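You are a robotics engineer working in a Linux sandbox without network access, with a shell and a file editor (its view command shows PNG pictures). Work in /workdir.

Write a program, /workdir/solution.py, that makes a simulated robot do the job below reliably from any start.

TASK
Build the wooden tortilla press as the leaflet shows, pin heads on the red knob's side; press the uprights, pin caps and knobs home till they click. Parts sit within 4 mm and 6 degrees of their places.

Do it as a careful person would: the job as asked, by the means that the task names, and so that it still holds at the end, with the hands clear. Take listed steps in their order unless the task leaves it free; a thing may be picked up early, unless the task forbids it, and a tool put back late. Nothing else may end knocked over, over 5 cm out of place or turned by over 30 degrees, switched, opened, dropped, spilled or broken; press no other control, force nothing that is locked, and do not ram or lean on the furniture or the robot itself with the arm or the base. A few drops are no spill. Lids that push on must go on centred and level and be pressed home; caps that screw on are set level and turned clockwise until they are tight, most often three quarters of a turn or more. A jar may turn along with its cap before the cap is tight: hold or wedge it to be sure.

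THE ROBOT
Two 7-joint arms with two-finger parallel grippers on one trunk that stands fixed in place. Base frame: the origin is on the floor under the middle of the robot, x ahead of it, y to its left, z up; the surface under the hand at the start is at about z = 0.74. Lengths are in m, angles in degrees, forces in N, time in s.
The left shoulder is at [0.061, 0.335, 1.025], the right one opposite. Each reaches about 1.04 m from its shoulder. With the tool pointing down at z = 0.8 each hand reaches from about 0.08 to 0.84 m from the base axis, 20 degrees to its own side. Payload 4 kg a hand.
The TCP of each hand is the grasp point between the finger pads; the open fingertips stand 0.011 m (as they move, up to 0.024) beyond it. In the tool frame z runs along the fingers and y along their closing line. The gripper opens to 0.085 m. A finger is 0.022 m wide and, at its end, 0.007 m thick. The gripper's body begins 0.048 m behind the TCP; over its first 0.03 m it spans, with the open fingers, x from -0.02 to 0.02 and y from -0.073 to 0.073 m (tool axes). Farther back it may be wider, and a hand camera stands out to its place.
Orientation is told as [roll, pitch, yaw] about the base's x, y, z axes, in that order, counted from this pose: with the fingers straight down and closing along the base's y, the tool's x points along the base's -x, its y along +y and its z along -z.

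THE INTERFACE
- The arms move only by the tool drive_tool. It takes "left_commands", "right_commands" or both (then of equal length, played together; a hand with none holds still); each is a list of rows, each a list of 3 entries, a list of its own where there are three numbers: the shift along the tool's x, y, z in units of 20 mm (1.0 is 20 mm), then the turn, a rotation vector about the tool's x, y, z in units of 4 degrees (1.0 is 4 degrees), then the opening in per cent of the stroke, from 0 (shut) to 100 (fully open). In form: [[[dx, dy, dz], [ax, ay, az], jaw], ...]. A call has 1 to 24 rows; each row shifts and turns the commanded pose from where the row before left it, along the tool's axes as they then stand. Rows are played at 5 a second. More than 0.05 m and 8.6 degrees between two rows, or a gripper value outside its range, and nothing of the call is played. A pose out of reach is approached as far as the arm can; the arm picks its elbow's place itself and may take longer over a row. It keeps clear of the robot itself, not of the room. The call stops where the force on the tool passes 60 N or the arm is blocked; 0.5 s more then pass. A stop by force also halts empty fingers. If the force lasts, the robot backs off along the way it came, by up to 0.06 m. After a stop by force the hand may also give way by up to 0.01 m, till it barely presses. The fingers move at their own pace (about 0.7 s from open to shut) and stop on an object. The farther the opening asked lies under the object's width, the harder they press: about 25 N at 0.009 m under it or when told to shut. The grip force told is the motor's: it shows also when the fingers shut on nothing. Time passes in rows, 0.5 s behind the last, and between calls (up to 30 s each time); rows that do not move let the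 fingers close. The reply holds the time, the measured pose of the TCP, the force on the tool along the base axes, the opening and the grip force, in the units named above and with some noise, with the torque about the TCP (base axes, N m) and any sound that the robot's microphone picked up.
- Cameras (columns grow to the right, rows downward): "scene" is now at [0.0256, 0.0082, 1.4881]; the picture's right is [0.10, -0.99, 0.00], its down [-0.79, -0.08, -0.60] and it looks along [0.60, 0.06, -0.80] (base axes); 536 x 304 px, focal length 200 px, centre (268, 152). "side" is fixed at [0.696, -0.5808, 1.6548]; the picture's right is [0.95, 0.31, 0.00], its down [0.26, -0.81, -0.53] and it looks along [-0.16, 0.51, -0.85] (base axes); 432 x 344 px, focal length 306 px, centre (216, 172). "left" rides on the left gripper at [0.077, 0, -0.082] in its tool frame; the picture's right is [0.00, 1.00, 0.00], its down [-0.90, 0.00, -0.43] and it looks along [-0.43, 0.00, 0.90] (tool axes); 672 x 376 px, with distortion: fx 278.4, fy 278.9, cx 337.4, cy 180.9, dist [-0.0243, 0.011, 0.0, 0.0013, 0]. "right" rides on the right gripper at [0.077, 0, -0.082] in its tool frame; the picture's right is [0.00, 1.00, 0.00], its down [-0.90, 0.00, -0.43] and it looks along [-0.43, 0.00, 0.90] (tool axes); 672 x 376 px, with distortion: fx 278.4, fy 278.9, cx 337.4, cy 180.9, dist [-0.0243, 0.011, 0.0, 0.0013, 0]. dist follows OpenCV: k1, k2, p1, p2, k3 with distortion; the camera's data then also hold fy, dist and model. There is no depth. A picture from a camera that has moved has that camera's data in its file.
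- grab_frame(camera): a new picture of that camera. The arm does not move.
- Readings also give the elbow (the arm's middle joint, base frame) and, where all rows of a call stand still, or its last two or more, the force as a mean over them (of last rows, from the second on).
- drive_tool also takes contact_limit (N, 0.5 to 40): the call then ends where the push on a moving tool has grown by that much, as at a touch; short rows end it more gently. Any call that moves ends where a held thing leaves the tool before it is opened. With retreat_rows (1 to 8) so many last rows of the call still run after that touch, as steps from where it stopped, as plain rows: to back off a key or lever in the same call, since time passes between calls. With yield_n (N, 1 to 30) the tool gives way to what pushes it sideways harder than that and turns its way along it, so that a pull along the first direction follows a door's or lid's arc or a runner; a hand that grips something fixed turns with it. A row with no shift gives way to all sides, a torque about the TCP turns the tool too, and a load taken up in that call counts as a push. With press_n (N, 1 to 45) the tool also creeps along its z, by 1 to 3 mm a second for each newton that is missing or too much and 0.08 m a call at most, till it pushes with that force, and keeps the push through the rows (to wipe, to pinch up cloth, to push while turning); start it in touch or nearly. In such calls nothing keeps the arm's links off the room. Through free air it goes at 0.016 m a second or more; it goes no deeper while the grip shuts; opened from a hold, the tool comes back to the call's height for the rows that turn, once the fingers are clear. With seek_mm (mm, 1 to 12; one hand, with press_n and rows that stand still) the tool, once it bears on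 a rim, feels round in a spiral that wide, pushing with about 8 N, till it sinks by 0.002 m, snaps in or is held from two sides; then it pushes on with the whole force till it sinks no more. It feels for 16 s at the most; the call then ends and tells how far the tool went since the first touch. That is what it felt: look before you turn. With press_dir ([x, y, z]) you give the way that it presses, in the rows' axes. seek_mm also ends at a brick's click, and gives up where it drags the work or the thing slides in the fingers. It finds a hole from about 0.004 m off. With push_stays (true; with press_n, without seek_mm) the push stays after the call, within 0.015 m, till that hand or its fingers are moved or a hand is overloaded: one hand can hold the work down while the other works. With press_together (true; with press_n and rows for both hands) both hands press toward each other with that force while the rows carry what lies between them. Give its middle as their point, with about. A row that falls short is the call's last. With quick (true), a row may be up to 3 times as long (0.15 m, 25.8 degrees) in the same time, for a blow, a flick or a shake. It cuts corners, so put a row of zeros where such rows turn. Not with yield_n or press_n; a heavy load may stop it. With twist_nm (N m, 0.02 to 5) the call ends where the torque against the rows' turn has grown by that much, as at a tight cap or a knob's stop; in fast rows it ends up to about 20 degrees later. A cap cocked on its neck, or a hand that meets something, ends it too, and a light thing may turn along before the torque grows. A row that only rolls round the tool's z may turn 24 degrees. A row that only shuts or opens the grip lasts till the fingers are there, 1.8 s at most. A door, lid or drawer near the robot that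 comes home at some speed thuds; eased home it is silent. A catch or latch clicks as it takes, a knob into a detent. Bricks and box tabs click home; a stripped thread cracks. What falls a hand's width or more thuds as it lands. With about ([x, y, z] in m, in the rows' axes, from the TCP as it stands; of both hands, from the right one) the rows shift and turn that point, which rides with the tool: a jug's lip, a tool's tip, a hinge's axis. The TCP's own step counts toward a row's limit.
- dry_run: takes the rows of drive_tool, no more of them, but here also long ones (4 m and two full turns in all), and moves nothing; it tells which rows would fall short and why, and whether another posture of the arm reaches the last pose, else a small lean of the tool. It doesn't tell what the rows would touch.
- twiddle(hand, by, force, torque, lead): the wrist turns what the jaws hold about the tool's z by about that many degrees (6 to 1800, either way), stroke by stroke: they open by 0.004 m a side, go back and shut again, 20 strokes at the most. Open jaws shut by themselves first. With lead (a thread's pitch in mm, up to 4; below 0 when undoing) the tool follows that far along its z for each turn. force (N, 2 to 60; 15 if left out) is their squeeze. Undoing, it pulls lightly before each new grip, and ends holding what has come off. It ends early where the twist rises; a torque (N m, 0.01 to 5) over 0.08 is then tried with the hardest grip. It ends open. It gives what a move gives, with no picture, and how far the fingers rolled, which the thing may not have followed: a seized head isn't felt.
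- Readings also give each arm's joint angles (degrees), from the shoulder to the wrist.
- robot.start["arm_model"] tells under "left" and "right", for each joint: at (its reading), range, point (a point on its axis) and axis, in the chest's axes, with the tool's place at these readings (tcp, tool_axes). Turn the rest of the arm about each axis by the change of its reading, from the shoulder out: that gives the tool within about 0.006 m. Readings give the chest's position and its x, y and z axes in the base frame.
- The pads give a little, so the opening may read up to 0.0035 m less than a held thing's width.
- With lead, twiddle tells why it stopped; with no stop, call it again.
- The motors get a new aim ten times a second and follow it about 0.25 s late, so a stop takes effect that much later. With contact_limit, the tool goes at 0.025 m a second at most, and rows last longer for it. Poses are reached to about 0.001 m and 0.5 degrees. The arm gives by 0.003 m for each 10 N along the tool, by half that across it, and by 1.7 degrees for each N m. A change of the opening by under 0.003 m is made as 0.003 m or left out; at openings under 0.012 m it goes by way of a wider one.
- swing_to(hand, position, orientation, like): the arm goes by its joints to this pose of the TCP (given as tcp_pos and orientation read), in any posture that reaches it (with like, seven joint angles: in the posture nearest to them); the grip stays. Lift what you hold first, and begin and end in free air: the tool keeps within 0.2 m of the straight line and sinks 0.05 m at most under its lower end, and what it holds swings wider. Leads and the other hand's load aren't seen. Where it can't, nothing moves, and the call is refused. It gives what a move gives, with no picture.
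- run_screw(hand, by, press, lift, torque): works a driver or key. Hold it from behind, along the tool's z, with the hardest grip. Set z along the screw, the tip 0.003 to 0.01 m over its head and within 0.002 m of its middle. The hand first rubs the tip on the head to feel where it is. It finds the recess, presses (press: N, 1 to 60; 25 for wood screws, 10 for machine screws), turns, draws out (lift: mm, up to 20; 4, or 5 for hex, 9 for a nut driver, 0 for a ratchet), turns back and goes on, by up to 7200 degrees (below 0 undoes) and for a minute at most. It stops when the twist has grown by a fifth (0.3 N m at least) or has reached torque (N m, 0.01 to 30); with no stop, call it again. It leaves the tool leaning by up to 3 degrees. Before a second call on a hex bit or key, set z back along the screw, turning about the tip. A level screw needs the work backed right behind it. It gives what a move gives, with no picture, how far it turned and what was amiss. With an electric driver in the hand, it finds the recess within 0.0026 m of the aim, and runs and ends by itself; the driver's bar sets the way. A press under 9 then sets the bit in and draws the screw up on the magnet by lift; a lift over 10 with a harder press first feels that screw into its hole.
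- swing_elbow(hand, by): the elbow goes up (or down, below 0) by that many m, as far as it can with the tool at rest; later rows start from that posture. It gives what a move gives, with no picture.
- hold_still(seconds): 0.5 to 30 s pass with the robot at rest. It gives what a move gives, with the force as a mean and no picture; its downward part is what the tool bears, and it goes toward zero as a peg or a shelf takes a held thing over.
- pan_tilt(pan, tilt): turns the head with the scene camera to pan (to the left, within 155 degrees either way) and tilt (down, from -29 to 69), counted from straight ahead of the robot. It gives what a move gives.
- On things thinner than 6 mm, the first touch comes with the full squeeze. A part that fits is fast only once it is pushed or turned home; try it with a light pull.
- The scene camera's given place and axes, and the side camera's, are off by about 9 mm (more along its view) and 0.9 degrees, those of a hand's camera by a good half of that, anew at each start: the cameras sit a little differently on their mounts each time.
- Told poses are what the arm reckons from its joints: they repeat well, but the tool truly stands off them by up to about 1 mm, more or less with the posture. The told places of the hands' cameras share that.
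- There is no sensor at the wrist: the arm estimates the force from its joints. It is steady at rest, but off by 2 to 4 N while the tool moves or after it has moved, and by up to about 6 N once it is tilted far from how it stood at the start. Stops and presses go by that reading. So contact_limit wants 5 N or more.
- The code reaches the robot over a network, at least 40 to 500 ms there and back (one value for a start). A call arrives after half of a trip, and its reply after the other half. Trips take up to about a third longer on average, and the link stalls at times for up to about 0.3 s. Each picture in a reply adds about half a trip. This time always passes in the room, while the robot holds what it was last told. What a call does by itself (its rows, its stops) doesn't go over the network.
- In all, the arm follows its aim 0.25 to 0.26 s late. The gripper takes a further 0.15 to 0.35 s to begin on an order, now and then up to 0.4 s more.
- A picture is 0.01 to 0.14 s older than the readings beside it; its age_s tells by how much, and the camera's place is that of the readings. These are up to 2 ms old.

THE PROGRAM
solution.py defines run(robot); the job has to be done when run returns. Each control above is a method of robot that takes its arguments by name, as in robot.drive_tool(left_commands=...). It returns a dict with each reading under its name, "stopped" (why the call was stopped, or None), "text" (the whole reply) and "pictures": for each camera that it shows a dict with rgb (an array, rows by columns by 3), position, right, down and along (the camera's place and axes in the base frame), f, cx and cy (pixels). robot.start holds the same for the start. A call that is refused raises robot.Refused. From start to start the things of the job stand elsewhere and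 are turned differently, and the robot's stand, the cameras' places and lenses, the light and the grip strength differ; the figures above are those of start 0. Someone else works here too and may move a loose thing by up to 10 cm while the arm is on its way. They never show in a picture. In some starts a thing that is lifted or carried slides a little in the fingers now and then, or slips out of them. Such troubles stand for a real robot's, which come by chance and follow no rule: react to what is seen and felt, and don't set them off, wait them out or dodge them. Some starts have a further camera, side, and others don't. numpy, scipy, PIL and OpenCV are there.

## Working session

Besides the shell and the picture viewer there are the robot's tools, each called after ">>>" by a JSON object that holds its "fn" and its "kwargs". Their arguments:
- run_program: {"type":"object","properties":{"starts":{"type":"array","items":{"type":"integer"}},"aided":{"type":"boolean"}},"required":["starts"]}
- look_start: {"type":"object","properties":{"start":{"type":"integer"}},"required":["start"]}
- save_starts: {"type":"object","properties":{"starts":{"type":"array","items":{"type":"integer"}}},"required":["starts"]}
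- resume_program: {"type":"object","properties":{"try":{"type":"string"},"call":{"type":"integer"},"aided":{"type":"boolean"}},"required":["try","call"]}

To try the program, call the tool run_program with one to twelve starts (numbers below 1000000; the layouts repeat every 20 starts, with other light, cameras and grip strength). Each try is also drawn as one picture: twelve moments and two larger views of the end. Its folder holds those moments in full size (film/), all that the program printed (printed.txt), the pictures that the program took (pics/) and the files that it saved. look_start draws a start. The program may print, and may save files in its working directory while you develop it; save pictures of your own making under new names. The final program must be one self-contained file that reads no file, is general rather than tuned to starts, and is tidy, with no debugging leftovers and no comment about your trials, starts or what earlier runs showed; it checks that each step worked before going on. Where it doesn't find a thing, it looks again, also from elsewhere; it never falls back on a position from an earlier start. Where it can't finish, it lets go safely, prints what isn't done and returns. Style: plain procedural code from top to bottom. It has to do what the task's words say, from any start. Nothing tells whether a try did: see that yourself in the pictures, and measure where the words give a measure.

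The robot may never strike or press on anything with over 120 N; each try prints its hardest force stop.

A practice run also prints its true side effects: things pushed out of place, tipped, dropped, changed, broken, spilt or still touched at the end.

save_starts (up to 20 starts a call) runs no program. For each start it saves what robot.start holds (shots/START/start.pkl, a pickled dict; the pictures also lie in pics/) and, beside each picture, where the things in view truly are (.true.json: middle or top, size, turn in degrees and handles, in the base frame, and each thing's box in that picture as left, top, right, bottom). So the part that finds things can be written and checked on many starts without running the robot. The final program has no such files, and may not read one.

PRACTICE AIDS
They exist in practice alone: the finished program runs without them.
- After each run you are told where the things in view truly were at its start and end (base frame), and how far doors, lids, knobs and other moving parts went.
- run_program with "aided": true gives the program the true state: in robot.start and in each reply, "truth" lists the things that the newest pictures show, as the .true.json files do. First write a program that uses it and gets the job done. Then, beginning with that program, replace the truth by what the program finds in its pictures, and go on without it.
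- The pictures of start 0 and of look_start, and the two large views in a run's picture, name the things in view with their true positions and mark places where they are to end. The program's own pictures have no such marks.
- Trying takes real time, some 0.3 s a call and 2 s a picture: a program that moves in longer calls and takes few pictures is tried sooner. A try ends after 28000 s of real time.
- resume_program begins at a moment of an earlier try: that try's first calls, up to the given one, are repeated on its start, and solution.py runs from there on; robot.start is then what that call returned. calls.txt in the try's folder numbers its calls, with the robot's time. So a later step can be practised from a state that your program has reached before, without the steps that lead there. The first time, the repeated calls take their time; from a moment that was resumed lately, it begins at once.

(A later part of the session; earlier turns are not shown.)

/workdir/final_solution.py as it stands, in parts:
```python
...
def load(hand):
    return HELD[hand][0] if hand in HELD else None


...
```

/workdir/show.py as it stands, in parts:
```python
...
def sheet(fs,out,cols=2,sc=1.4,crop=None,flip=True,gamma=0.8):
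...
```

>>> {"fn": "run_program", "kwargs": {"starts": [100,101,102,103,104,105,106,107,108,109,110,111], "aided": false}}

```text
start 100: the program ran to its end; ended at 1032 s after 706 calls; force stops 0; side effects: none; picture: runs/039_start100/film.png
truly, at the start (base frame, m): tortilla press base middle [0.629, -0.008, 0.756], turned -83.0 degrees; long pin middle [0.556, -0.373, 0.802], turned -78.0 degrees; short pin middle [0.568, -0.429, 0.79], turned -78.0 degrees; press plate middle [0.537, 0.31, 0.769], turned -119.0 degrees; press lever middle [0.529, 0.141, 0.765], turned -92.0 degrees; hinge cheek middle [0.722, -0.244, 0.749], turned -75.0 degrees; hinge cheek middle [0.674, -0.152, 0.749], turned 28.0 degrees; lever post middle [0.701, -0.397, 0.749], turned 95.0 degrees; lever post middle [0.641, -0.413, 0.798], turned -78.0 degrees; pin cap middle [0.544, -0.318, 0.776], turned -78.0 degrees; pin cap middle [0.532, -0.263, 0.776], turned -78.0 degrees; small red knob middle [0.475, -0.306, 0.782], turned -78.0 degrees; large green knob middle [0.497, -0.408, 0.786], turned -78.0 degrees; parts board middle [0.582, 0.278, 0.743], turned -87.0 degrees; socket block middle [0.555, -0.345, 0.754], turned -78.0 degrees
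truly, at the end (base frame, m): tortilla press base middle [0.551, -0.008, 0.756], turned -83.0 degrees; long pin middle [0.66, 0.004, 0.792], turned -173.0 degrees; short pin middle [0.442, -0.022, 0.832], turned 7.0 degrees; press plate middle [0.571, -0.005, 0.795], turned -83.0 degrees; press lever middle [0.56, -0.007, 0.838], turned -83.0 degrees; hinge cheek middle [0.664, -0.028, 0.782], turned -83.0 degrees; hinge cheek middle [0.656, 0.039, 0.782], turned 97.0 degrees; lever post middle [0.439, 0.001, 0.802], turned 97.0 degrees; lever post middle [0.444, -0.042, 0.802], turned -83.0 degrees; pin cap middle [0.437, 0.019, 0.832], turned 7.0 degrees; pin cap middle [0.654, 0.057, 0.792], turned -173.0 degrees; small red knob middle [0.501, -0.072, 0.807], turned -72.0 degrees; large green knob middle [0.669, 0.006, 0.863], turned -86.0 degrees
The press is built.

start 101: the program ran to its end; ended at 1312 s after 752 calls; force stops 0; side effects: none; picture: runs/039_start101/film.png
truly, at the start (base frame, m): tortilla press base middle [0.675, 0.103, 0.756], turned 97.0 degrees; long pin middle [0.62, -0.238, 0.802], turned -90.0 degrees; short pin middle [0.62, -0.295, 0.79], turned -90.0 degrees; press plate middle [0.651, 0.424, 0.769], turned 7.0 degrees; press lever middle [0.606, 0.282, 0.765], turned -88.0 degrees; hinge cheek middle [0.718, -0.056, 0.749], turned -165.0 degrees; hinge cheek middle [0.791, -0.179, 0.749], turned 109.0 degrees; lever post middle [0.794, -0.087, 0.749], turned -90.0 degrees; lever post middle [0.753, -0.3, 0.749], turned 94.0 degrees; pin cap middle [0.62, -0.182, 0.776], turned -90.0 degrees; pin cap middle [0.62, -0.125, 0.776], turned -90.0 degrees; small red knob middle [0.555, -0.155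, 0.782], turned -90.0 degrees; large green knob middle [0.555, -0.26, 0.786], turned -90.0 degrees; socket block middle [0.625, -0.21, 0.754], turned -90.0 degrees; parts board middle [0.603, 0.387, 0.743], turned -88.0 degrees
truly, at the end (base frame, m): tortilla press base middle [0.611, 0.104, 0.756], turned 97.0 degrees; long pin middle [0.502, 0.093, 0.791], turned 7.0 degrees; short pin middle [0.721, 0.119, 0.832], turned 7.0 degrees; press plate middle [0.591, 0.101, 0.795], turned 97.0 degrees; press lever middle [0.604, 0.102, 0.838], turned 97.0 degrees; hinge cheek middle [0.506, 0.057, 0.782], turned 96.0 degrees; hinge cheek middle [0.498, 0.125, 0.782], turned 97.0 degrees; lever post middle [0.718, 0.138, 0.802], turned 96.0 degrees; lever post middle [0.723, 0.095, 0.802], turned -84.0 degrees; pin cap middle [0.726, 0.078, 0.832], turned -173.0 degrees; pin cap middle [0.508, 0.04, 0.791], turned -173.0 degrees; small red knob middle [0.662, 0.168, 0.807], turned -69.0 degrees; large green knob middle [0.495, 0.09, 0.863], turned -128.0 degrees
The press is built.

start 102: the program ran to its end; ended at 1213 s after 867 calls; force stops 0; side effects: none; picture: runs/039_start102/film.png
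truly, at the start (base frame, m): tortilla press base middle [0.661, -0.069, 0.756], turned -94.0 degrees; long pin middle [0.62, -0.388, 0.802], turned -90.0 degrees; short pin middle [0.62, -0.445, 0.79], turned -90.0 degrees; press plate middle [0.601, 0.267, 0.769], turned -85.0 degrees; press lever middle [0.636, 0.094, 0.764], turned -90.0 degrees; hinge cheek middle [0.773, -0.288, 0.749], turned 143.0 degrees; hinge cheek middle [0.708, -0.219, 0.749], turned 130.0 degrees; lever post middle [0.752, -0.349, 0.749], turned -89.0 degrees; lever post middle [0.778, -0.46, 0.749], turned 40.0 degrees; pin cap middle [0.62, -0.332, 0.776], turned -90.0 degrees; pin cap middle [0.62, -0.275, 0.776], turned -90.0 degrees; small red knob middle [0.555, -0.305, 0.782], turned -90.0 degrees; large green knob middle [0.555, -0.41, 0.786], turned -90.0 degrees; parts board middle [0.604, 0.232, 0.743], turned -85.0 degrees; socket block middle [0.625, -0.36, 0.754], turned -90.0 degrees
truly, at the end (base frame, m): tortilla press base middle [0.604, -0.069, 0.756], turned -93.0 degrees; long pin middle [0.714, -0.077, 0.792], turned 176.0 degrees; short pin middle [0.494, -0.064, 0.831], turned -3.0 degrees; press plate middle [0.625, -0.07, 0.795], turned -94.0 degrees; press lever middle [0.613, -0.07, 0.838], turned -93.0 degrees; hinge cheek middle [0.712, -0.109, 0.782], turned -93.0 degrees; hinge cheek middle [0.716, -0.041, 0.782], turned -93.0 degrees; lever post middle [0.493, -0.084, 0.802], turned -93.0 degrees; lever post middle [0.495, -0.04, 0.802], turned 86.0 degrees; pin cap middle [0.496, -0.023, 0.831], turned -3.0 degrees; pin cap middle [0.717, -0.024, 0.792], turned 176.0 degrees; small red knob middle [0.543, -0.123, 0.807], turned -79.0 degrees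; large green knob middle [0.722, -0.076, 0.863], turned -94.0 degrees
Trouble: the fingers missed the post 1
The press is built.

start 103: the program ran to its end; ended at 6340 s after 3964 calls; force stops 0; side effects: press block tipped; press block on the floor; press post1 on the floor; press long pin cap on the floor; press short pin on the floor; press short pin cap on the floor; picture: runs/039_start103/film.png
truly, at the start (base frame, m): tortilla press base middle [0.5, -0.058, 0.756], turned 81.0 degrees; long pin middle [0.461, -0.332, 0.802], turned -91.0 degrees; short pin middle [0.46, -0.389, 0.79], turned -91.0 degrees; press plate middle [0.459, 0.315, 0.769], turned -84.0 degrees; press lever middle [0.473, 0.176, 0.765], turned -84.0 degrees; hinge cheek middle [0.602, -0.279, 0.768], turned 60.0 degrees; hinge cheek middle [0.6, -0.235, 0.749], turned 103.0 degrees; lever post middle [0.601, -0.334, 0.749], turned -72.0 degrees; lever post middle [0.535, -0.39, 0.798], turned -91.0 degrees; pin cap middle [0.461, -0.276, 0.776], turned -91.0 degrees; pin cap middle [0.462, -0.219, 0.776], turned -91.0 degrees; small red knob middle [0.397, -0.249, 0.782], turned -91.0 degrees; large green knob middle [0.396, -0.354, 0.786], turned -91.0 degrees; socket block middle [0.466, -0.304, 0.754], turned -91.0 degrees; parts board middle [0.462, 0.28, 0.743], turned -84.0 degrees
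truly, at the end (base frame, m): tortilla press base middle [0.736, -0.331, 0.756], turned 176.0 degrees; long pin middle [0.728, -0.441, 0.792], turned 85.0 degrees; short pin middle [0.476, -0.853, 0.008], turned 16.0 degrees; press plate middle [0.737, -0.352, 0.795], turned 174.0 degrees; press lever middle [0.473, 0.176, 0.765], turned -84.0 degrees; hinge cheek middle [0.694, -0.438, 0.783], turned 175.0 degrees; hinge cheek middle [0.762, -0.443, 0.782], turned 176.0 degrees; lever post middle [0.835, -0.454, 0.749], turned -84.0 degrees; lever post middle [0.393, -0.797, 0.045], turned 178.0 degrees; pin cap middle [0.609, -1.151, 0.008], turned -134.0 degrees; pin cap middle [-0.754, -0.904, 0.008], turned -132.0 degrees; small red knob middle [0.456, -1.209, 0.013], turned 147.0 degrees; large green knob middle [0.236, -1.731, 0.018], turned 85.0 degrees; mill spindle middle [0.595, 0.548, 0.838], turned -90.0 degrees; crank washer middle [0.595, 0.598, 0.778], turned -90.0 degrees; spindle block middle [0.595, 0.57, 0.758], turned -90.0 degrees
Trouble: the base isn't where it was
Trouble: the base isn't where it was
Trouble: the long pin has slipped out of the fingers
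Trouble: the base isn't where it was
Trouble: no cap is found
Trouble: no cap is found
Trouble: no cap is found
Trouble: no cap is found
Trouble: no cap is found
Trouble: no cap is found
Trouble: no cap is found
Trouble: no cap is found
Trouble: no cap is found
Not done: cap, red knob, post, post, lever, short pin, cap, green knob

start 104: the program ran to its end; ended at 1026 s after 744 calls; force stops 0; side effects: none; picture: runs/039_start104/film.png
truly, at the start (base frame, m): tortilla press base middle [0.603, 0.024, 0.756], turned -113.0 degrees; long pin middle [0.57, -0.288, 0.802], turned -90.0 degrees; short pin middle [0.57, -0.345, 0.79], turned -90.0 degrees; press plate middle [0.589, 0.361, 0.769], turned -82.0 degrees; press lever middle [0.575, 0.221, 0.765], turned -89.0 degrees; hinge cheek middle [0.73, -0.145, 0.749], turned 113.0 degrees; hinge cheek middle [0.645, -0.232, 0.778], turned -90.0 degrees; lever post middle [0.706, -0.289, 0.788], turned -36.0 degrees; lever post middle [0.723, -0.361, 0.749], turned -74.0 degrees; pin cap middle [0.57, -0.232, 0.776], turned -90.0 degrees; pin cap middle [0.57, -0.175, 0.776], turned -90.0 degrees; small red knob middle [0.505, -0.205, 0.782], turned -90.0 degrees; large green knob middle [0.505, -0.31, 0.786], turned -90.0 degrees; parts board middle [0.574, 0.326, 0.743], turned -89.0 degrees; socket block middle [0.575, -0.26, 0.754], turned -90.0 degrees
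truly, at the end (base frame, m): tortilla press base middle [0.555, 0.027, 0.756], turned -113.0 degrees; long pin middle [0.656, -0.017, 0.791], turned 157.0 degrees; short pin middle [0.452, 0.068, 0.831], turned 157.0 degrees; press plate middle [0.574, 0.02, 0.795], turned -112.0 degrees; press lever middle [0.563, 0.023, 0.838], turned -113.0 degrees; hinge cheek middle [0.643, -0.046, 0.782], turned -113.0 degrees; hinge cheek middle [0.669, 0.017, 0.782], turned -113.0 degrees; lever post middle [0.461, 0.09, 0.802], turned 68.0 degrees; lever post middle [0.445, 0.049, 0.802], turned -113.0 degrees; pin cap middle [0.468, 0.106, 0.831], turned -23.0 degrees; pin cap middle [0.676, 0.032, 0.791], turned 163.0 degrees; small red knob middle [0.48, -0.004, 0.807], turned -83.0 degrees; large green knob middle [0.663, -0.02, 0.863], turned -82.0 degrees
The press is built.

start 105: the program ran to its end; ended at 1409 s after 804 calls; force stops 0; side effects: none; picture: runs/039_start105/film.png
truly, at the start (base frame, m): tortilla press base middle [0.521, -0.005, 0.756], turned -96.0 degrees; long pin middle [0.475, -0.293, 0.802], turned -92.0 degrees; short pin middle [0.473, -0.35, 0.79], turned -92.0 degrees; press plate middle [0.465, 0.342, 0.769], turned -83.0 degrees; press lever middle [0.518, 0.161, 0.763], turned -95.0 degrees; hinge cheek middle [0.62, -0.163, 0.749], turned 22.0 degrees; hinge cheek middle [0.643, -0.219, 0.758], turned -91.0 degrees; lever post middle [0.615, -0.341, 0.749], turned -117.0 degrees; lever post middle [0.548, -0.352, 0.798], turned -92.0 degrees; pin cap middle [0.476, -0.237, 0.776], turned -92.0 degrees; pin cap middle [0.478, -0.18, 0.776], turned -92.0 degrees; small red knob middle [0.412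, -0.208, 0.782], turned -92.0 degrees; large green knob middle [0.409, -0.313, 0.786], turned -92.0 degrees; socket block middle [0.481, -0.265, 0.754], turned -92.0 degrees; parts board middle [0.469, 0.307, 0.743], turned -83.0 degrees
truly, at the end (base frame, m): tortilla press base middle [0.523, -0.005, 0.756], turned -96.0 degrees; long pin middle [0.632, -0.018, 0.792], turned 174.0 degrees; short pin middle [0.413, 0.005, 0.831], turned -6.0 degrees; press plate middle [0.544, -0.007, 0.795], turned -96.0 degrees; press lever middle [0.532, -0.005, 0.838], turned -95.0 degrees; hinge cheek middle [0.629, -0.05, 0.782], turned -96.0 degrees; hinge cheek middle [0.636, 0.018, 0.782], turned -96.0 degrees; lever post middle [0.411, -0.015, 0.802], turned -96.0 degrees; lever post middle [0.416, 0.029, 0.802], turned -96.0 degrees; pin cap middle [0.418, 0.046, 0.831], turned -6.0 degrees; pin cap middle [0.638, 0.035, 0.791], turned 174.0 degrees; small red knob middle [0.46, -0.057, 0.807], turned -99.0 degrees; large green knob middle [0.641, -0.015, 0.863], turned -127.0 degrees; mill spindle middle [0.595, 0.598, 0.838], turned -90.0 degrees; crank washer middle [0.595, 0.648, 0.778], turned -90.0 degrees
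Trouble: the fingers missed the cap 2
The press is built.

start 106: the program ran to its end; ended at 1731 s after 1056 calls; force stops 0; side effects: none; picture: runs/039_start106/film.png
truly, at the start (base frame, m): tortilla press base middle [0.661, 0.07, 0.756], turned 5.0 degrees; long pin middle [0.62, -0.238, 0.802], turned -90.0 degrees; short pin middle [0.62, -0.295, 0.79], turned -90.0 degrees; press plate middle [0.543, 0.41, 0.769], turned -83.0 degrees; press lever middle [0.624, 0.265, 0.765], turned -90.0 degrees; hinge cheek middle [0.779, -0.113, 0.749], turned 32.0 degrees; hinge cheek middle [0.781, -0.177, 0.749], turned -156.0 degrees; lever post middle [0.763, -0.273, 0.749], turned 107.0 degrees; lever post middle [0.695, -0.295, 0.798], turned -90.0 degrees; pin cap middle [0.62, -0.182, 0.776], turned -90.0 degrees; pin cap middle [0.62, -0.125, 0.776], turned -90.0 degrees; small red knob middle [0.555, -0.155, 0.782], turned -90.0 degrees; large green knob middle [0.555, -0.26, 0.786], turned -90.0 degrees; socket block middle [0.625, -0.21, 0.754], turned -90.0 degrees; parts board middle [0.625, 0.37, 0.743], turned -90.0 degrees
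truly, at the end (base frame, m): tortilla press base middle [0.6, 0.063, 0.756], turned 8.0 degrees; long pin middle [0.587, 0.172, 0.791], turned -82.0 degrees; short pin middle [0.617, -0.046, 0.831], turned 98.0 degrees; press plate middle [0.597, 0.083, 0.795], turned 8.0 degrees; press lever middle [0.599, 0.072, 0.838], turned 8.0 degrees; hinge cheek middle [0.618, 0.177, 0.782], turned -172.0 degrees; hinge cheek middle [0.551, 0.167, 0.782], turned -172.0 degrees; lever post middle [0.594, -0.049, 0.802], turned -172.0 degrees; lever post middle [0.638, -0.043, 0.802], turned 8.0 degrees; pin cap middle [0.576, -0.052, 0.831], turned 98.0 degrees; pin cap middle [0.534, 0.165, 0.791], turned 98.0 degrees; small red knob middle [0.665, 0.013, 0.807], turned -52.0 degrees; large green knob middle [0.584, 0.18, 0.863], turned -96.0 degrees
Trouble: the base isn't where it was
Trouble: the fingers have slid off the cap 1
The press is built.

start 107: the program ran to its end; ended at 1174 s after 730 calls; force stops 0; side effects: none; picture: runs/039_start107/film.png
truly, at the start (base frame, m): tortilla press base middle [0.482, 0.013, 0.756], turned -94.0 degrees; long pin middle [0.47, -0.288, 0.802], turned -90.0 degrees; short pin middle [0.47, -0.345, 0.79], turned -90.0 degrees; press plate middle [0.45, 0.342, 0.769], turned -90.0 degrees; press lever middle [0.449, 0.202, 0.765], turned -90.0 degrees; hinge cheek middle [0.613, -0.133, 0.749], turned -172.0 degrees; hinge cheek middle [0.629, -0.207, 0.749], turned -154.0 degrees; lever post middle [0.545, -0.288, 0.798], turned -90.0 degrees; lever post middle [0.6, -0.347, 0.749], turned -83.0 degrees; pin cap middle [0.47, -0.232, 0.776], turned -90.0 degrees; pin cap middle [0.47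, -0.175, 0.776], turned -90.0 degrees; small red knob middle [0.405, -0.205, 0.782], turned -90.0 degrees; large green knob middle [0.405, -0.31, 0.786], turned -90.0 degrees; socket block middle [0.475, -0.26, 0.754], turned -90.0 degrees; parts board middle [0.45, 0.307, 0.743], turned -90.0 degrees; leaflet middle [0.823, 0.014, 0.873], turned -89.0 degrees
truly, at the end (base frame, m): tortilla press base middle [0.483, 0.013, 0.756], turned -94.0 degrees; long pin middle [0.593, 0.003, 0.791], turned 175.0 degrees; short pin middle [0.373, 0.02, 0.831], turned -4.0 degrees; press plate middle [0.503, 0.012, 0.795], turned -95.0 degrees; press lever middle [0.492, 0.012, 0.838], turned -94.0 degrees; hinge cheek middle [0.59, -0.029, 0.782], turned -94.0 degrees; hinge cheek middle [0.595, 0.039, 0.782], turned -94.0 degrees; lever post middle [0.375, 0.044, 0.802], turned -95.0 degrees; lever post middle [0.371, 0.0, 0.802], turned -95.0 degrees; pin cap middle [0.376, 0.061, 0.831], turned -4.0 degrees; pin cap middle [0.597, 0.056, 0.792], turned 175.0 degrees; small red knob middle [0.421, -0.039, 0.807], turned -95.0 degrees; large green knob middle [0.601, 0.004, 0.863], turned -109.0 degrees; mill spindle middle [0.595, 0.598, 0.838], turned -90.0 degrees; parts board middle [0.45, 0.307, 0.743], turned -90.0 degrees
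The press is built.

start 108: the program ran to its end; ended at 1723 s after 927 calls; force stops 0; side effects: none; picture: runs/039_start108/film.png
truly, at the start (base frame, m): tortilla press base middle [0.504, 0.044, 0.756], turned 98.0 degrees; long pin middle [0.516, -0.245, 0.802], turned -94.0 degrees; short pin middle [0.512, -0.302, 0.79], turned -94.0 degrees; press plate middle [0.54, 0.414, 0.769], turned -99.0 degrees; press lever middle [0.491, 0.272, 0.765], turned -88.0 degrees; hinge cheek middle [0.649, -0.208, 0.749], turned -94.0 degrees; hinge cheek middle [0.691, -0.161, 0.749], turned 161.0 degrees; lever post middle [0.69, -0.266, 0.749], turned -171.0 degrees; lever post middle [0.587, -0.307, 0.798], turned -94.0 degrees; pin cap middle [0.52, -0.189, 0.776], turned -94.0 degrees; pin cap middle [0.524, -0.133, 0.776], turned -94.0 degrees; small red knob middle [0.457, -0.158, 0.782], turned -94.0 degrees; large green knob middle [0.45, -0.263, 0.786], turned -94.0 degrees; socket block middle [0.523, -0.218, 0.754], turned -94.0 degrees; parts board middle [0.535, 0.379, 0.743], turned -99.0 degrees
truly, at the end (base frame, m): tortilla press base middle [0.505, 0.042, 0.756], turned 98.0 degrees; long pin middle [0.395, 0.028, 0.791], turned 8.0 degrees; short pin middle [0.613, 0.058, 0.831], turned 8.0 degrees; press plate middle [0.484, 0.04, 0.795], turned 98.0 degrees; press lever middle [0.496, 0.04, 0.838], turned 98.0 degrees; hinge cheek middle [0.391, 0.061, 0.782], turned -82.0 degrees; hinge cheek middle [0.4, -0.007, 0.782], turned -82.0 degrees; lever post middle [0.611, 0.079, 0.802], turned 98.0 degrees; lever post middle [0.617, 0.035, 0.802], turned -82.0 degrees; pin cap middle [0.619, 0.017, 0.831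], turned -172.0 degrees; pin cap middle [0.403, -0.025, 0.791], turned -172.0 degrees; small red knob middle [0.554, 0.108, 0.807], turned -86.0 degrees; large green knob middle [0.388, 0.025, 0.863], turned -40.0 degrees
Trouble: the cap 2 has slipped out of the fingers
The press is built.

start 109: the program ran to its end; ended at 1146 s after 733 calls; force stops 0; side effects: none; picture: runs/039_start109/film.png
truly, at the start (base frame, m): tortilla press base middle [0.441, 0.138, 0.756], turned -78.0 degrees; long pin middle [0.422, -0.202, 0.802], turned -93.0 degrees; short pin middle [0.419, -0.259, 0.79], turned -93.0 degrees; press plate middle [0.385, 0.443, 0.769], turned -89.0 degrees; press lever middle [0.419, 0.334, 0.765], turned -89.0 degrees; hinge cheek middle [0.561, -0.152, 0.749], turned -97.0 degrees; hinge cheek middle [0.554, -0.214, 0.749], turned 71.0 degrees; lever post middle [0.509, -0.021, 0.749], turned -4.0 degrees; lever post middle [0.494, -0.263, 0.798], turned -93.0 degrees; pin cap middle [0.425, -0.146, 0.776], turned -93.0 degrees; pin cap middle [0.428, -0.089, 0.776], turned -93.0 degrees; small red knob middle [0.362, -0.116, 0.782], turned -93.0 degrees; large green knob middle [0.356, -0.221, 0.786], turned -93.0 degrees; leaflet middle [0.741, 0.211, 0.873], turned -88.0 degrees; socket block middle [0.429, -0.175, 0.754], turned -93.0 degrees; parts board middle [0.418, 0.439, 0.743], turned -89.0 degrees
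truly, at the end (base frame, m): tortilla press base middle [0.442, 0.15, 0.756], turned -79.0 degrees; long pin middle [0.55, 0.169, 0.791], turned 10.0 degrees; short pin middle [0.334, 0.128, 0.831], turned 10.0 degrees; press plate middle [0.462, 0.155, 0.795], turned -80.0 degrees; press lever middle [0.451, 0.152, 0.838], turned -79.0 degrees; hinge cheek middle [0.556, 0.136, 0.782], turned 100.0 degrees; hinge cheek middle [0.544, 0.203, 0.782], turned 100.0 degrees; lever post middle [0.33, 0.151, 0.802], turned 100.0 degrees; lever post middle [0.338, 0.108, 0.802], turned 101.0 degrees; pin cap middle [0.326, 0.168, 0.831], turned -169.0 degrees; pin cap middle [0.541, 0.221, 0.792], turned -170.0 degrees; small red knob middle [0.395, 0.084, 0.807], turned -68.0 degrees; large green knob middle [0.558, 0.173, 0.863], turned -142.0 degrees; parts board middle [0.418, 0.439, 0.743], turned -89.0 degrees; mill spindle middle [0.545, 0.698, 0.838], turned -90.0 degrees; spindle block middle [0.545, 0.72, 0.758], turned -90.0 degrees
Trouble: the cheek 1 isn't where it was
The press is built.

start 110: the program ran to its end; ended at 1492 s after 939 calls; force stops 0; side effects: none; picture: runs/039_start110/film.png
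truly, at the start (base frame, m): tortilla press base middle [0.535, 0.02, 0.756], turned -90.0 degrees; long pin middle [0.52, -0.288, 0.802], turned -90.0 degrees; short pin middle [0.52, -0.345, 0.79], turned -90.0 degrees; press plate middle [0.442, 0.362, 0.769], turned 55.0 degrees; press lever middle [0.496, 0.164, 0.762], turned -80.0 degrees; hinge cheek middle [0.646, -0.104, 0.749], turned 160.0 degrees; hinge cheek middle [0.694, -0.232, 0.749], turned -128.0 degrees; lever post middle [0.661, -0.317, 0.749], turned 93.0 degrees; lever post middle [0.595, -0.345, 0.798], turned -90.0 degrees; pin cap middle [0.52, -0.232, 0.776], turned -90.0 degrees; pin cap middle [0.52, -0.175, 0.776], turned -90.0 degrees; small red knob middle [0.455, -0.205, 0.782], turned -90.0 degrees; large green knob middle [0.455, -0.31, 0.786], turned -90.0 degrees; socket block middle [0.525, -0.26, 0.754], turned -90.0 degrees; parts board middle [0.523, 0.334, 0.743], turned -91.0 degrees
truly, at the end (base frame, m): tortilla press base middle [0.536, 0.031, 0.756], turned -88.0 degrees; long pin middle [0.646, 0.033, 0.792], turned -178.0 degrees; short pin middle [0.426, 0.024, 0.831], turned 2.0 degrees; press plate middle [0.557, 0.032, 0.795], turned -88.0 degrees; press lever middle [0.545, 0.03, 0.838], turned -88.0 degrees; hinge cheek middle [0.645, 0.069, 0.782], turned 92.0 degrees; hinge cheek middle [0.647, 0.001, 0.782], turned -88.0 degrees; lever post middle [0.425, 0.049, 0.802], turned 92.0 degrees; lever post middle [0.427, 0.005, 0.802], turned -87.0 degrees; pin cap middle [0.424, 0.066, 0.831], turned 2.0 degrees; pin cap middle [0.644, 0.087, 0.792], turned -178.0 degrees; small red knob middle [0.481, -0.028, 0.807], turned -103.0 degrees; large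 green knob middle [0.654, 0.034, 0.863], turned -103.0 degrees; mill spindle middle [0.645, 0.598, 0.838], turned -90.0 degrees
Trouble: the post 2 has slipped out of the fingers
Trouble: the lever didn't slide as it should
The press is built.

start 111: the program ran to its end; ended at 1275 s after 805 calls; force stops 0; side effects: none; picture: runs/039_start111/film.png
truly, at the start (base frame, m): tortilla press base middle [0.427, 0.109, 0.756], turned -91.0 degrees; long pin middle [0.42, -0.238, 0.802], turned -90.0 degrees; short pin middle [0.42, -0.295, 0.79], turned -90.0 degrees; press plate middle [0.43, 0.402, 0.769], turned -95.0 degrees; press lever middle [0.375, 0.296, 0.765], turned -90.0 degrees; hinge cheek middle [0.495, -0.125, 0.778], turned -90.0 degrees; hinge cheek middle [0.521, -0.06, 0.749], turned -163.0 degrees; lever post middle [0.566, -0.112, 0.749], turned -71.0 degrees; lever post middle [0.575, -0.299, 0.749], turned 33.0 degrees; pin cap middle [0.42, -0.182, 0.776], turned -90.0 degrees; pin cap middle [0.42, -0.125, 0.776], turned -90.0 degrees; small red knob middle [0.355, -0.155, 0.782], turned -90.0 degrees; large green knob middle [0.355, -0.26, 0.786], turned -90.0 degrees; socket block middle [0.425, -0.21, 0.754], turned -90.0 degrees; parts board middle [0.427, 0.368, 0.743], turned -95.0 degrees; leaflet middle [0.784, 0.091, 0.873], turned -98.0 degrees
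truly, at the end (base frame, m): tortilla press base middle [0.428, 0.11, 0.756], turned -91.0 degrees; long pin middle [0.538, 0.107, 0.792], turned 179.0 degrees; short pin middle [0.318, 0.111, 0.831], turned 176.0 degrees; press plate middle [0.449, 0.11, 0.795], turned -91.0 degrees; press lever middle [0.437, 0.11, 0.838], turned -91.0 degrees; hinge cheek middle [0.538, 0.142, 0.782], turned -91.0 degrees; hinge cheek middle [0.537, 0.074, 0.782], turned -91.0 degrees; lever post middle [0.317, 0.09, 0.802], turned -91.0 degrees; lever post middle [0.318, 0.134, 0.802], turned 89.0 degrees; pin cap middle [0.319, 0.153, 0.832], turned 179.0 degrees; pin cap middle [0.539, 0.16, 0.792], turned 179.0 degrees; small red knob middle [0.369, 0.054, 0.807], turned -75.0 degrees; large green knob middle [0.546, 0.107, 0.863], turned -63.0 degrees; mill spindle middle [0.545, 0.648, 0.838], turned -90.0 degrees; parts board middle [0.427, 0.368, 0.743], turned -95.0 degrees; spindle block middle [0.545, 0.67, 0.758], turned -90.0 degrees
Trouble: the red knob isn't where it was
The press is built.
```

```bash
cd /workdir; ls runs/039_start103 | head; ls runs/039_start103/pics | wc -l; cat runs/039_start103/printed.txt | head -30; sed -n 1,5p runs/039_start103/calls.txt | cut -c1-300
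```

```text
calls.txt
film
film.png
pics
printed.txt
solution.py
1584
Trouble: the base isn't where it was
Trouble: the base isn't where it was
Trouble: the long pin has slipped out of the fingers
Trouble: the base isn't where it was
Trouble: no cap is found
Trouble: no cap is found
Trouble: no cap is found
Trouble: no cap is found
Trouble: no cap is found
Trouble: no cap is found
Trouble: no cap is found
Trouble: no cap is found
Trouble: no cap is found
Not done: cap, red knob, post, post, lever, short pin, cap, green knob
1 0.3 s dry_run
2 3.2 s drive_tool
3 4.5 s drive_tool
4 4.8 s dry_run
5 10.3 s drive_tool
```

View /workdir/runs/039_start103/film.png

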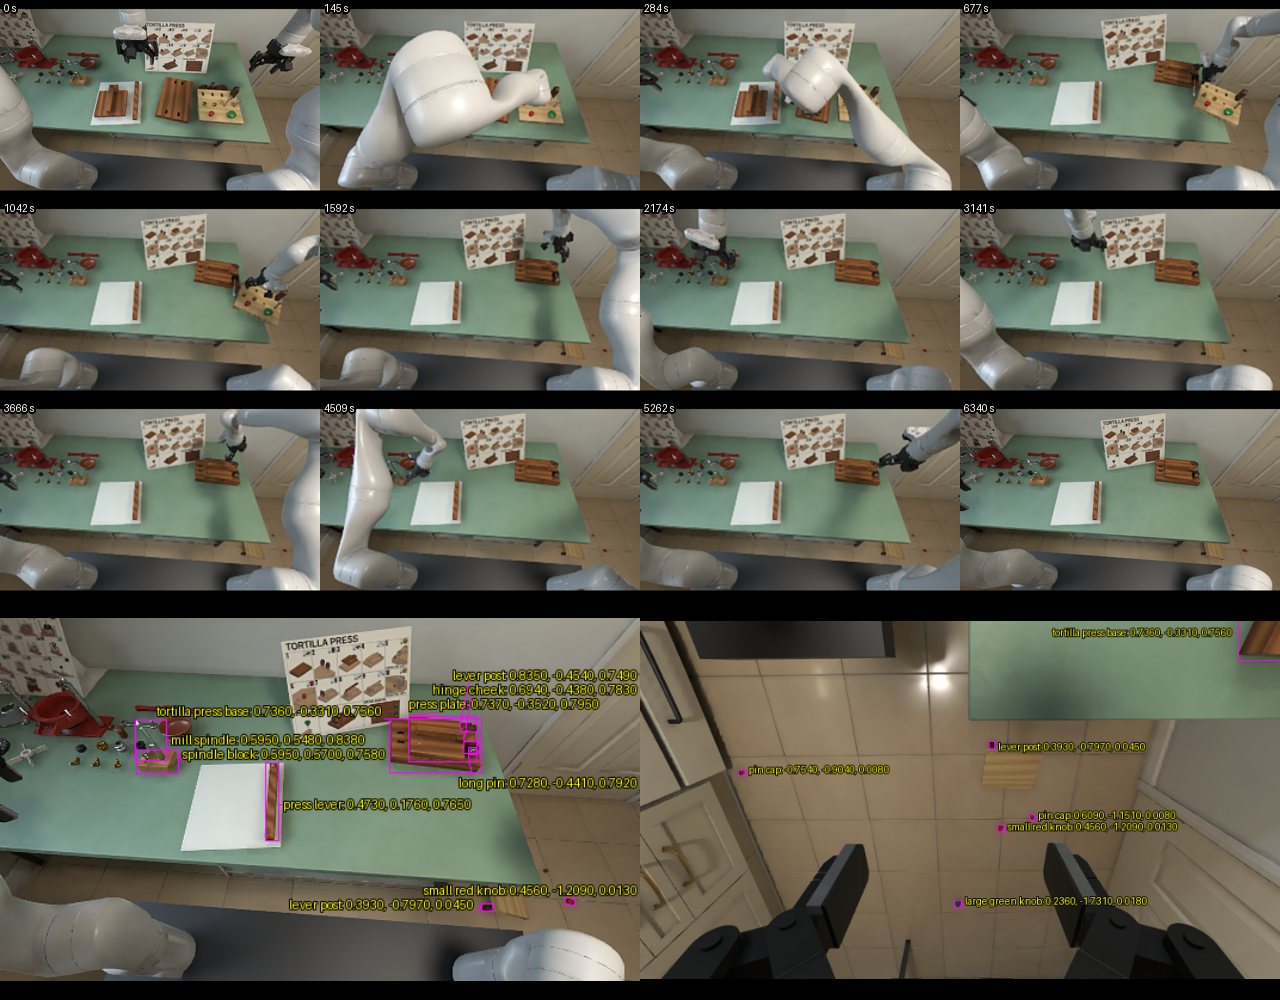

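```bash
cd /workdir/runs/039_start103 && ls pics | head -8; ls film; awk '$2>270 && $2<700' calls.txt | awk '{printf "%s:%s:%s ", $1,$2,substr($4,1,5)}' | fold -w 220; cat pics/$(ls pics | grep json | sed -n 30p)
```

```text
000_left.json
000_left.png
000_right.json
000_right.png
000_scene.json
000_scene.png
000_side.json
000_side.png
00_0s.png
01_145s.png
02_284s.png
03_677s.png
04_1042s.png
05_1592s.png
06_2174s.png
07_3141s.png
08_3666s.png
09_4509s.png
10_5262s.png
11_6340s.png
159:270.2:drive 160:272.1:drive 161:273.6:drive 162:274.5:drive 163:274.7:grab_ 164:275.4:dry_r 165:280.1:drive 166:281.0:drive 167:281.2:grab_ 168:282.9:drive 169:284.2:drive 170:285.5:drive 171:286.8:drive 172:287.7:dr
ive 173:287.9:grab_ 174:289.6:drive 175:290.9:drive 176:292.2:drive 177:293.1:drive 178:293.3:grab_ 179:294.8:drive 180:303.4:drive 181:304.7:drive 182:306.0:drive 183:307.4:drive 184:309.6:drive 185:310.9:drive 186:312.
2:drive 187:313.5:drive 188:315.5:drive 189:316.4:drive 190:316.6:grab_ 191:319.2:drive 192:322.1:drive 193:323.4:drive 194:325.5:drive 195:326.4:drive 196:326.6:grab_ 197:327.5:dry_r 198:332.4:drive 199:334.9:dry_r 200:
339.2:drive 201:341.3:drive 202:342.2:drive 203:342.4:grab_ 204:344.0:drive 205:345.3:drive 206:346.6:drive 207:348.9:drive 208:350.2:drive 209:352.0:drive 210:353.3:drive 211:354.2:drive 212:354.4:grab_ 213:355.1:dry_r 
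214:360.6:drive 215:362.3:drive 216:363.2:drive 217:363.4:grab_ 218:365.7:drive 219:367.0:drive 220:368.3:drive 221:369.6:drive 222:370.9:drive 223:371.8:drive 224:372.0:grab_ 225:373.6:drive 226:374.9:drive 227:376.2:dr
ive 228:378.5:drive 229:379.4:drive 230:379.6:grab_ 231:381.6:drive 232:382.9:drive 233:385.1:drive 234:386.0:drive 235:386.2:grab_ 236:388.0:dry_r 237:393.1:drive 238:393.6:dry_r 239:397.2:drive 240:399.1:drive 241:400.
0:drive 242:400.2:grab_ 243:401.8:drive 244:403.1:drive 245:404.4:drive 246:406.5:drive 247:407.8:drive 248:409.1:drive 249:410.4:drive 250:412.3:drive 251:413.6:drive 252:414.4:drive 253:414.6:grab_ 254:415.3:dry_r 255:
420.8:drive 256:422.3:drive 257:423.2:drive 258:423.4:grab_ 259:426.1:drive 260:437.6:drive 261:444.0:swing 262:445.8:dry_r 263:446.2:dry_r 264:449.2:drive 265:450.7:drive 266:452.0:drive 267:453.3:drive 268:454.6:drive 
269:456.1:drive 270:457.4:drive 271:458.3:drive 272:458.5:grab_ 273:460.2:drive 274:461.5:drive 275:462.8:drive 276:467.6:drive 277:468.5:drive 278:468.7:grab_ 279:470.0:drive 280:470.2:grab_ 281:473.4:drive 282:474.7:dr
ive 283:476.0:drive 284:478.1:drive 285:479.2:drive 286:479.3:grab_ 287:481.2:drive 288:481.6:dry_r 289:487.1:drive 290:488.0:drive 291:489.3:drive 292:489.6:dry_r 293:492.5:drive 294:493.4:drive 295:493.6:grab_ 296:494.
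0:dry_r 297:496.7:drive 298:497.6:drive 299:497.8:grab_ 300:498.2:dry_r 301:500.5:drive 302:501.4:drive 303:501.6:grab_ 304:502.1:dry_r 305:505.8:drive 306:507.1:drive 307:507.4:dry_r 308:511.4:drive 309:512.3:drive 310:
512.5:grab_ 311:513.0:dry_r 312:515.4:drive 313:516.3:drive 314:516.5:grab_ 315:516.9:dry_r 316:519.6:drive 317:520.5:drive 318:520.7:grab_ 319:534.9:drive 320:535.2:dry_r 321:540.7:drive 322:541.8:drive 323:542.7:drive 
324:542.9:grab_ 325:543.4:dry_r 326:547.0:drive 327:548.0:drive 328:548.2:grab_ 329:548.7:dry_r 330:551.6:drive 331:552.5:drive 332:552.7:grab_ 333:553.3:dry_r 334:556.0:drive 335:556.9:drive 336:557.1:grab_ 337:558.7:dr
y_r 338:563.2:drive 339:564.5:drive 340:564.9:dry_r 341:570.4:drive 342:574.7:drive 343:575.6:drive 344:575.8:grab_ 345:576.3:dry_r 346:580.4:drive 347:581.3:drive 348:581.5:grab_ 349:582.0:dry_r 350:584.7:drive 351:585.
6:drive 352:585.8:grab_ 353:586.2:dry_r 354:591.7:drive 355:592.9:drive 356:593.8:drive 357:594.0:grab_ 358:597.3:dry_r 359:601.4:drive 360:601.8:dry_r 361:607.3:drive 362:609.2:drive 363:610.1:drive 364:610.3:grab_ 365:
611.9:drive 366:613.1:drive 367:614.4:drive 368:616.7:drive 369:618.0:drive 370:619.3:drive 371:620.6:drive 372:622.5:drive 373:623.8:drive 374:624.7:drive 375:624.9:grab_ 376:626.0:dry_r 377:628.3:drive 378:629.2:drive 
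379:629.4:grab_ 380:631.8:drive 381:640.2:drive 382:642.2:swing 383:642.4:dry_r 384:646.3:drive 385:647.2:drive 386:647.5:grab_ 387:651.6:drive 388:655.1:swing 389:655.4:dry_r 390:658.5:drive 391:661.5:drive 392:662.8:dr
ive 393:664.1:drive 394:665.4:drive 395:666.7:drive 396:668.0:drive 397:668.9:drive 398:669.0:grab_ 399:671.0:drive 400:671.4:dry_r 401:676.9:drive 402:678.4:drive 403:678.7:dry_r 404:682.0:drive 405:683.3:drive 406:683.
6:dry_r 407:688.9:drive 408:689.8:drive 409:690.0:grab_ 410:690.4:dry_r 411:693.1:drive 412:694.0:drive 413:694.2:grab_ 414:696.4:drive {"position": [0.8267, 0.3688, 0.9225], "right": [0.4896, -0.7186, -0.494], "down": [-0.8671, -0.4609, -0.1889], "along": [-0.0919, 0.5208, -0.8488], "f": 278.4, "cx": 337.4, "cy": 180.9, "fy": 278.9, "dist": [-0.0243, 0.011, 0.0, 0.0013, 0], "model": "radial", "age_s": 0.047}
```

```bash
cd /workdir/runs/039_start103 && ls pics/*.png | sed -n 1,130p | sed 's/pics\///;s/.png//' | tr '\n' ' ' | fold -w 200; echo; grep -n grab calls.txt | awk '{print NR, $1, $2}' | sed -n 25,70p | tr '\n' ';'
```

```text
000_left 000_right 000_scene 000_side 009_left 014_left 018_left 029_right 034_right 039_right 046_right 051_right 055_right 060_right 069_left 075_left 080_left 084_left 094_right 1004_right 1008_rig
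ht 1012_right 1017_right 1022_right 1026_right 1031_right 1039_left 103_right 1043_left 1047_left 1051_left 1058_left 1064_left 1069_left 1074_left 107_right 1081_right 1085_right 1089_right 1093_righ
t 1101_left 1105_left 1109_left 1113_left 1118_left 1122_left 1126_left 1131_left 1136_left 1142_left 1146_left 1150_left 1159_right 115_right 1163_right 1167_right 1171_right 1176_right 1180_right 11
85_right 1189_right 1194_right 1198_right 1202_right 1206_right 1215_left 1219_left 1223_left 1227_left 122_right 1236_right 1242_right 1246_right 1250_right 1255_right 1260_right 1264_right 1268_righ
t 1273_right 1284_right 1292_left 1296_left 129_right 1300_left 1307_right 1311_right 1315_right 1323_right 1327_right 1331_right 1335_right 1341_right 1345_right 1349_right 1353_right 1358_right 135_
right 1362_right 1366_right 1370_right 1379_left 1386_left 1391_left 1395_left 1400_left 1404_left 1408_left 1412_left 1420_right 1424_right 1428_right 1432_right 1440_left 1444_left 1448_left 1453_le
ft 145_right 1461_left 1465_left 1470_left 1474_left 1479_left 1483_left 1487_left 1491_left 1499_right 1504_right 1508_right 150_right 1512_right 
25 142:142 247.1;26 147:147 253.6;27 152:152 260.0;28 163:163 274.7;29 167:167 281.2;30 173:173 287.9;31 178:178 293.3;32 190:190 316.6;33 196:196 326.6;34 203:203 342.4;35 212:212 354.4;36 217:217 363.4;37 224:224 372.0;38 230:230 379.6;39 235:235 386.2;40 242:242 400.2;41 253:253 414.6;42 258:258 423.4;43 272:272 458.5;44 278:278 468.7;45 280:280 470.2;46 286:286 479.3;47 295:295 493.6;48 299:299 497.8;49 303:303 501.6;50 310:310 512.5;51 314:314 516.5;52 318:318 520.7;53 324:324 542.9;54 328:328 548.2;55 332:332 552.7;56 336:336 557.1;57 344:344 575.8;58 348:348 581.5;59 352:352 585.8;60 357:357 594.0;61 364:364 610.3;62 375:375 624.9;63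 379:379 629.4;64 386:386 647.5;65 398:398 669.0;66 409:409 690.0;67 413:413 694.2;68 419:419 710.2;69 426:426 722.6;70 430:430 726.5;
```

```bash
cd /workdir && cat > sheet.py <<'E'
"contact sheet of a run's own pictures: sheet.py DIR from to [cols]"
import sys,glob,json,os,numpy as np
from PIL import Image,ImageDraw
d,a,b=sys.argv[1],int(sys.argv[2]),int(sys.argv[3]); cols=int(sys.argv[4]) if len(sys.argv)>4 else 4
fs=sorted([(int(os.path.basename(f).split('_')[0]),f) for f in glob.glob(d+'/pics/*.png')])
fs=[x for x in fs if a<=x[0]<=b]
w=1600//cols; h=w*376//672
S=Image.new('RGB',(w*cols,h*((len(fs)+cols-1)//cols)))
for i,(n,f) in enumerate(fs):
    im=Image.open(f).convert('RGB').resize((w,h)); j=json.load(open(f[:-4]+'.json'))
    ImageDraw.Draw(im).text((3,3),os.path.basename(f)[:-4]+' '+str(np.round(j['position'],3)),fill=(255,255,0))
    S.paste(im,(w*(i%cols),h*(i//cols)))
S.save('pics/sheet.png'); print(len(fs),S.size)
E
python3 sheet.py runs/039_start103 195 320
```

```text
14 (1600, 892)
```

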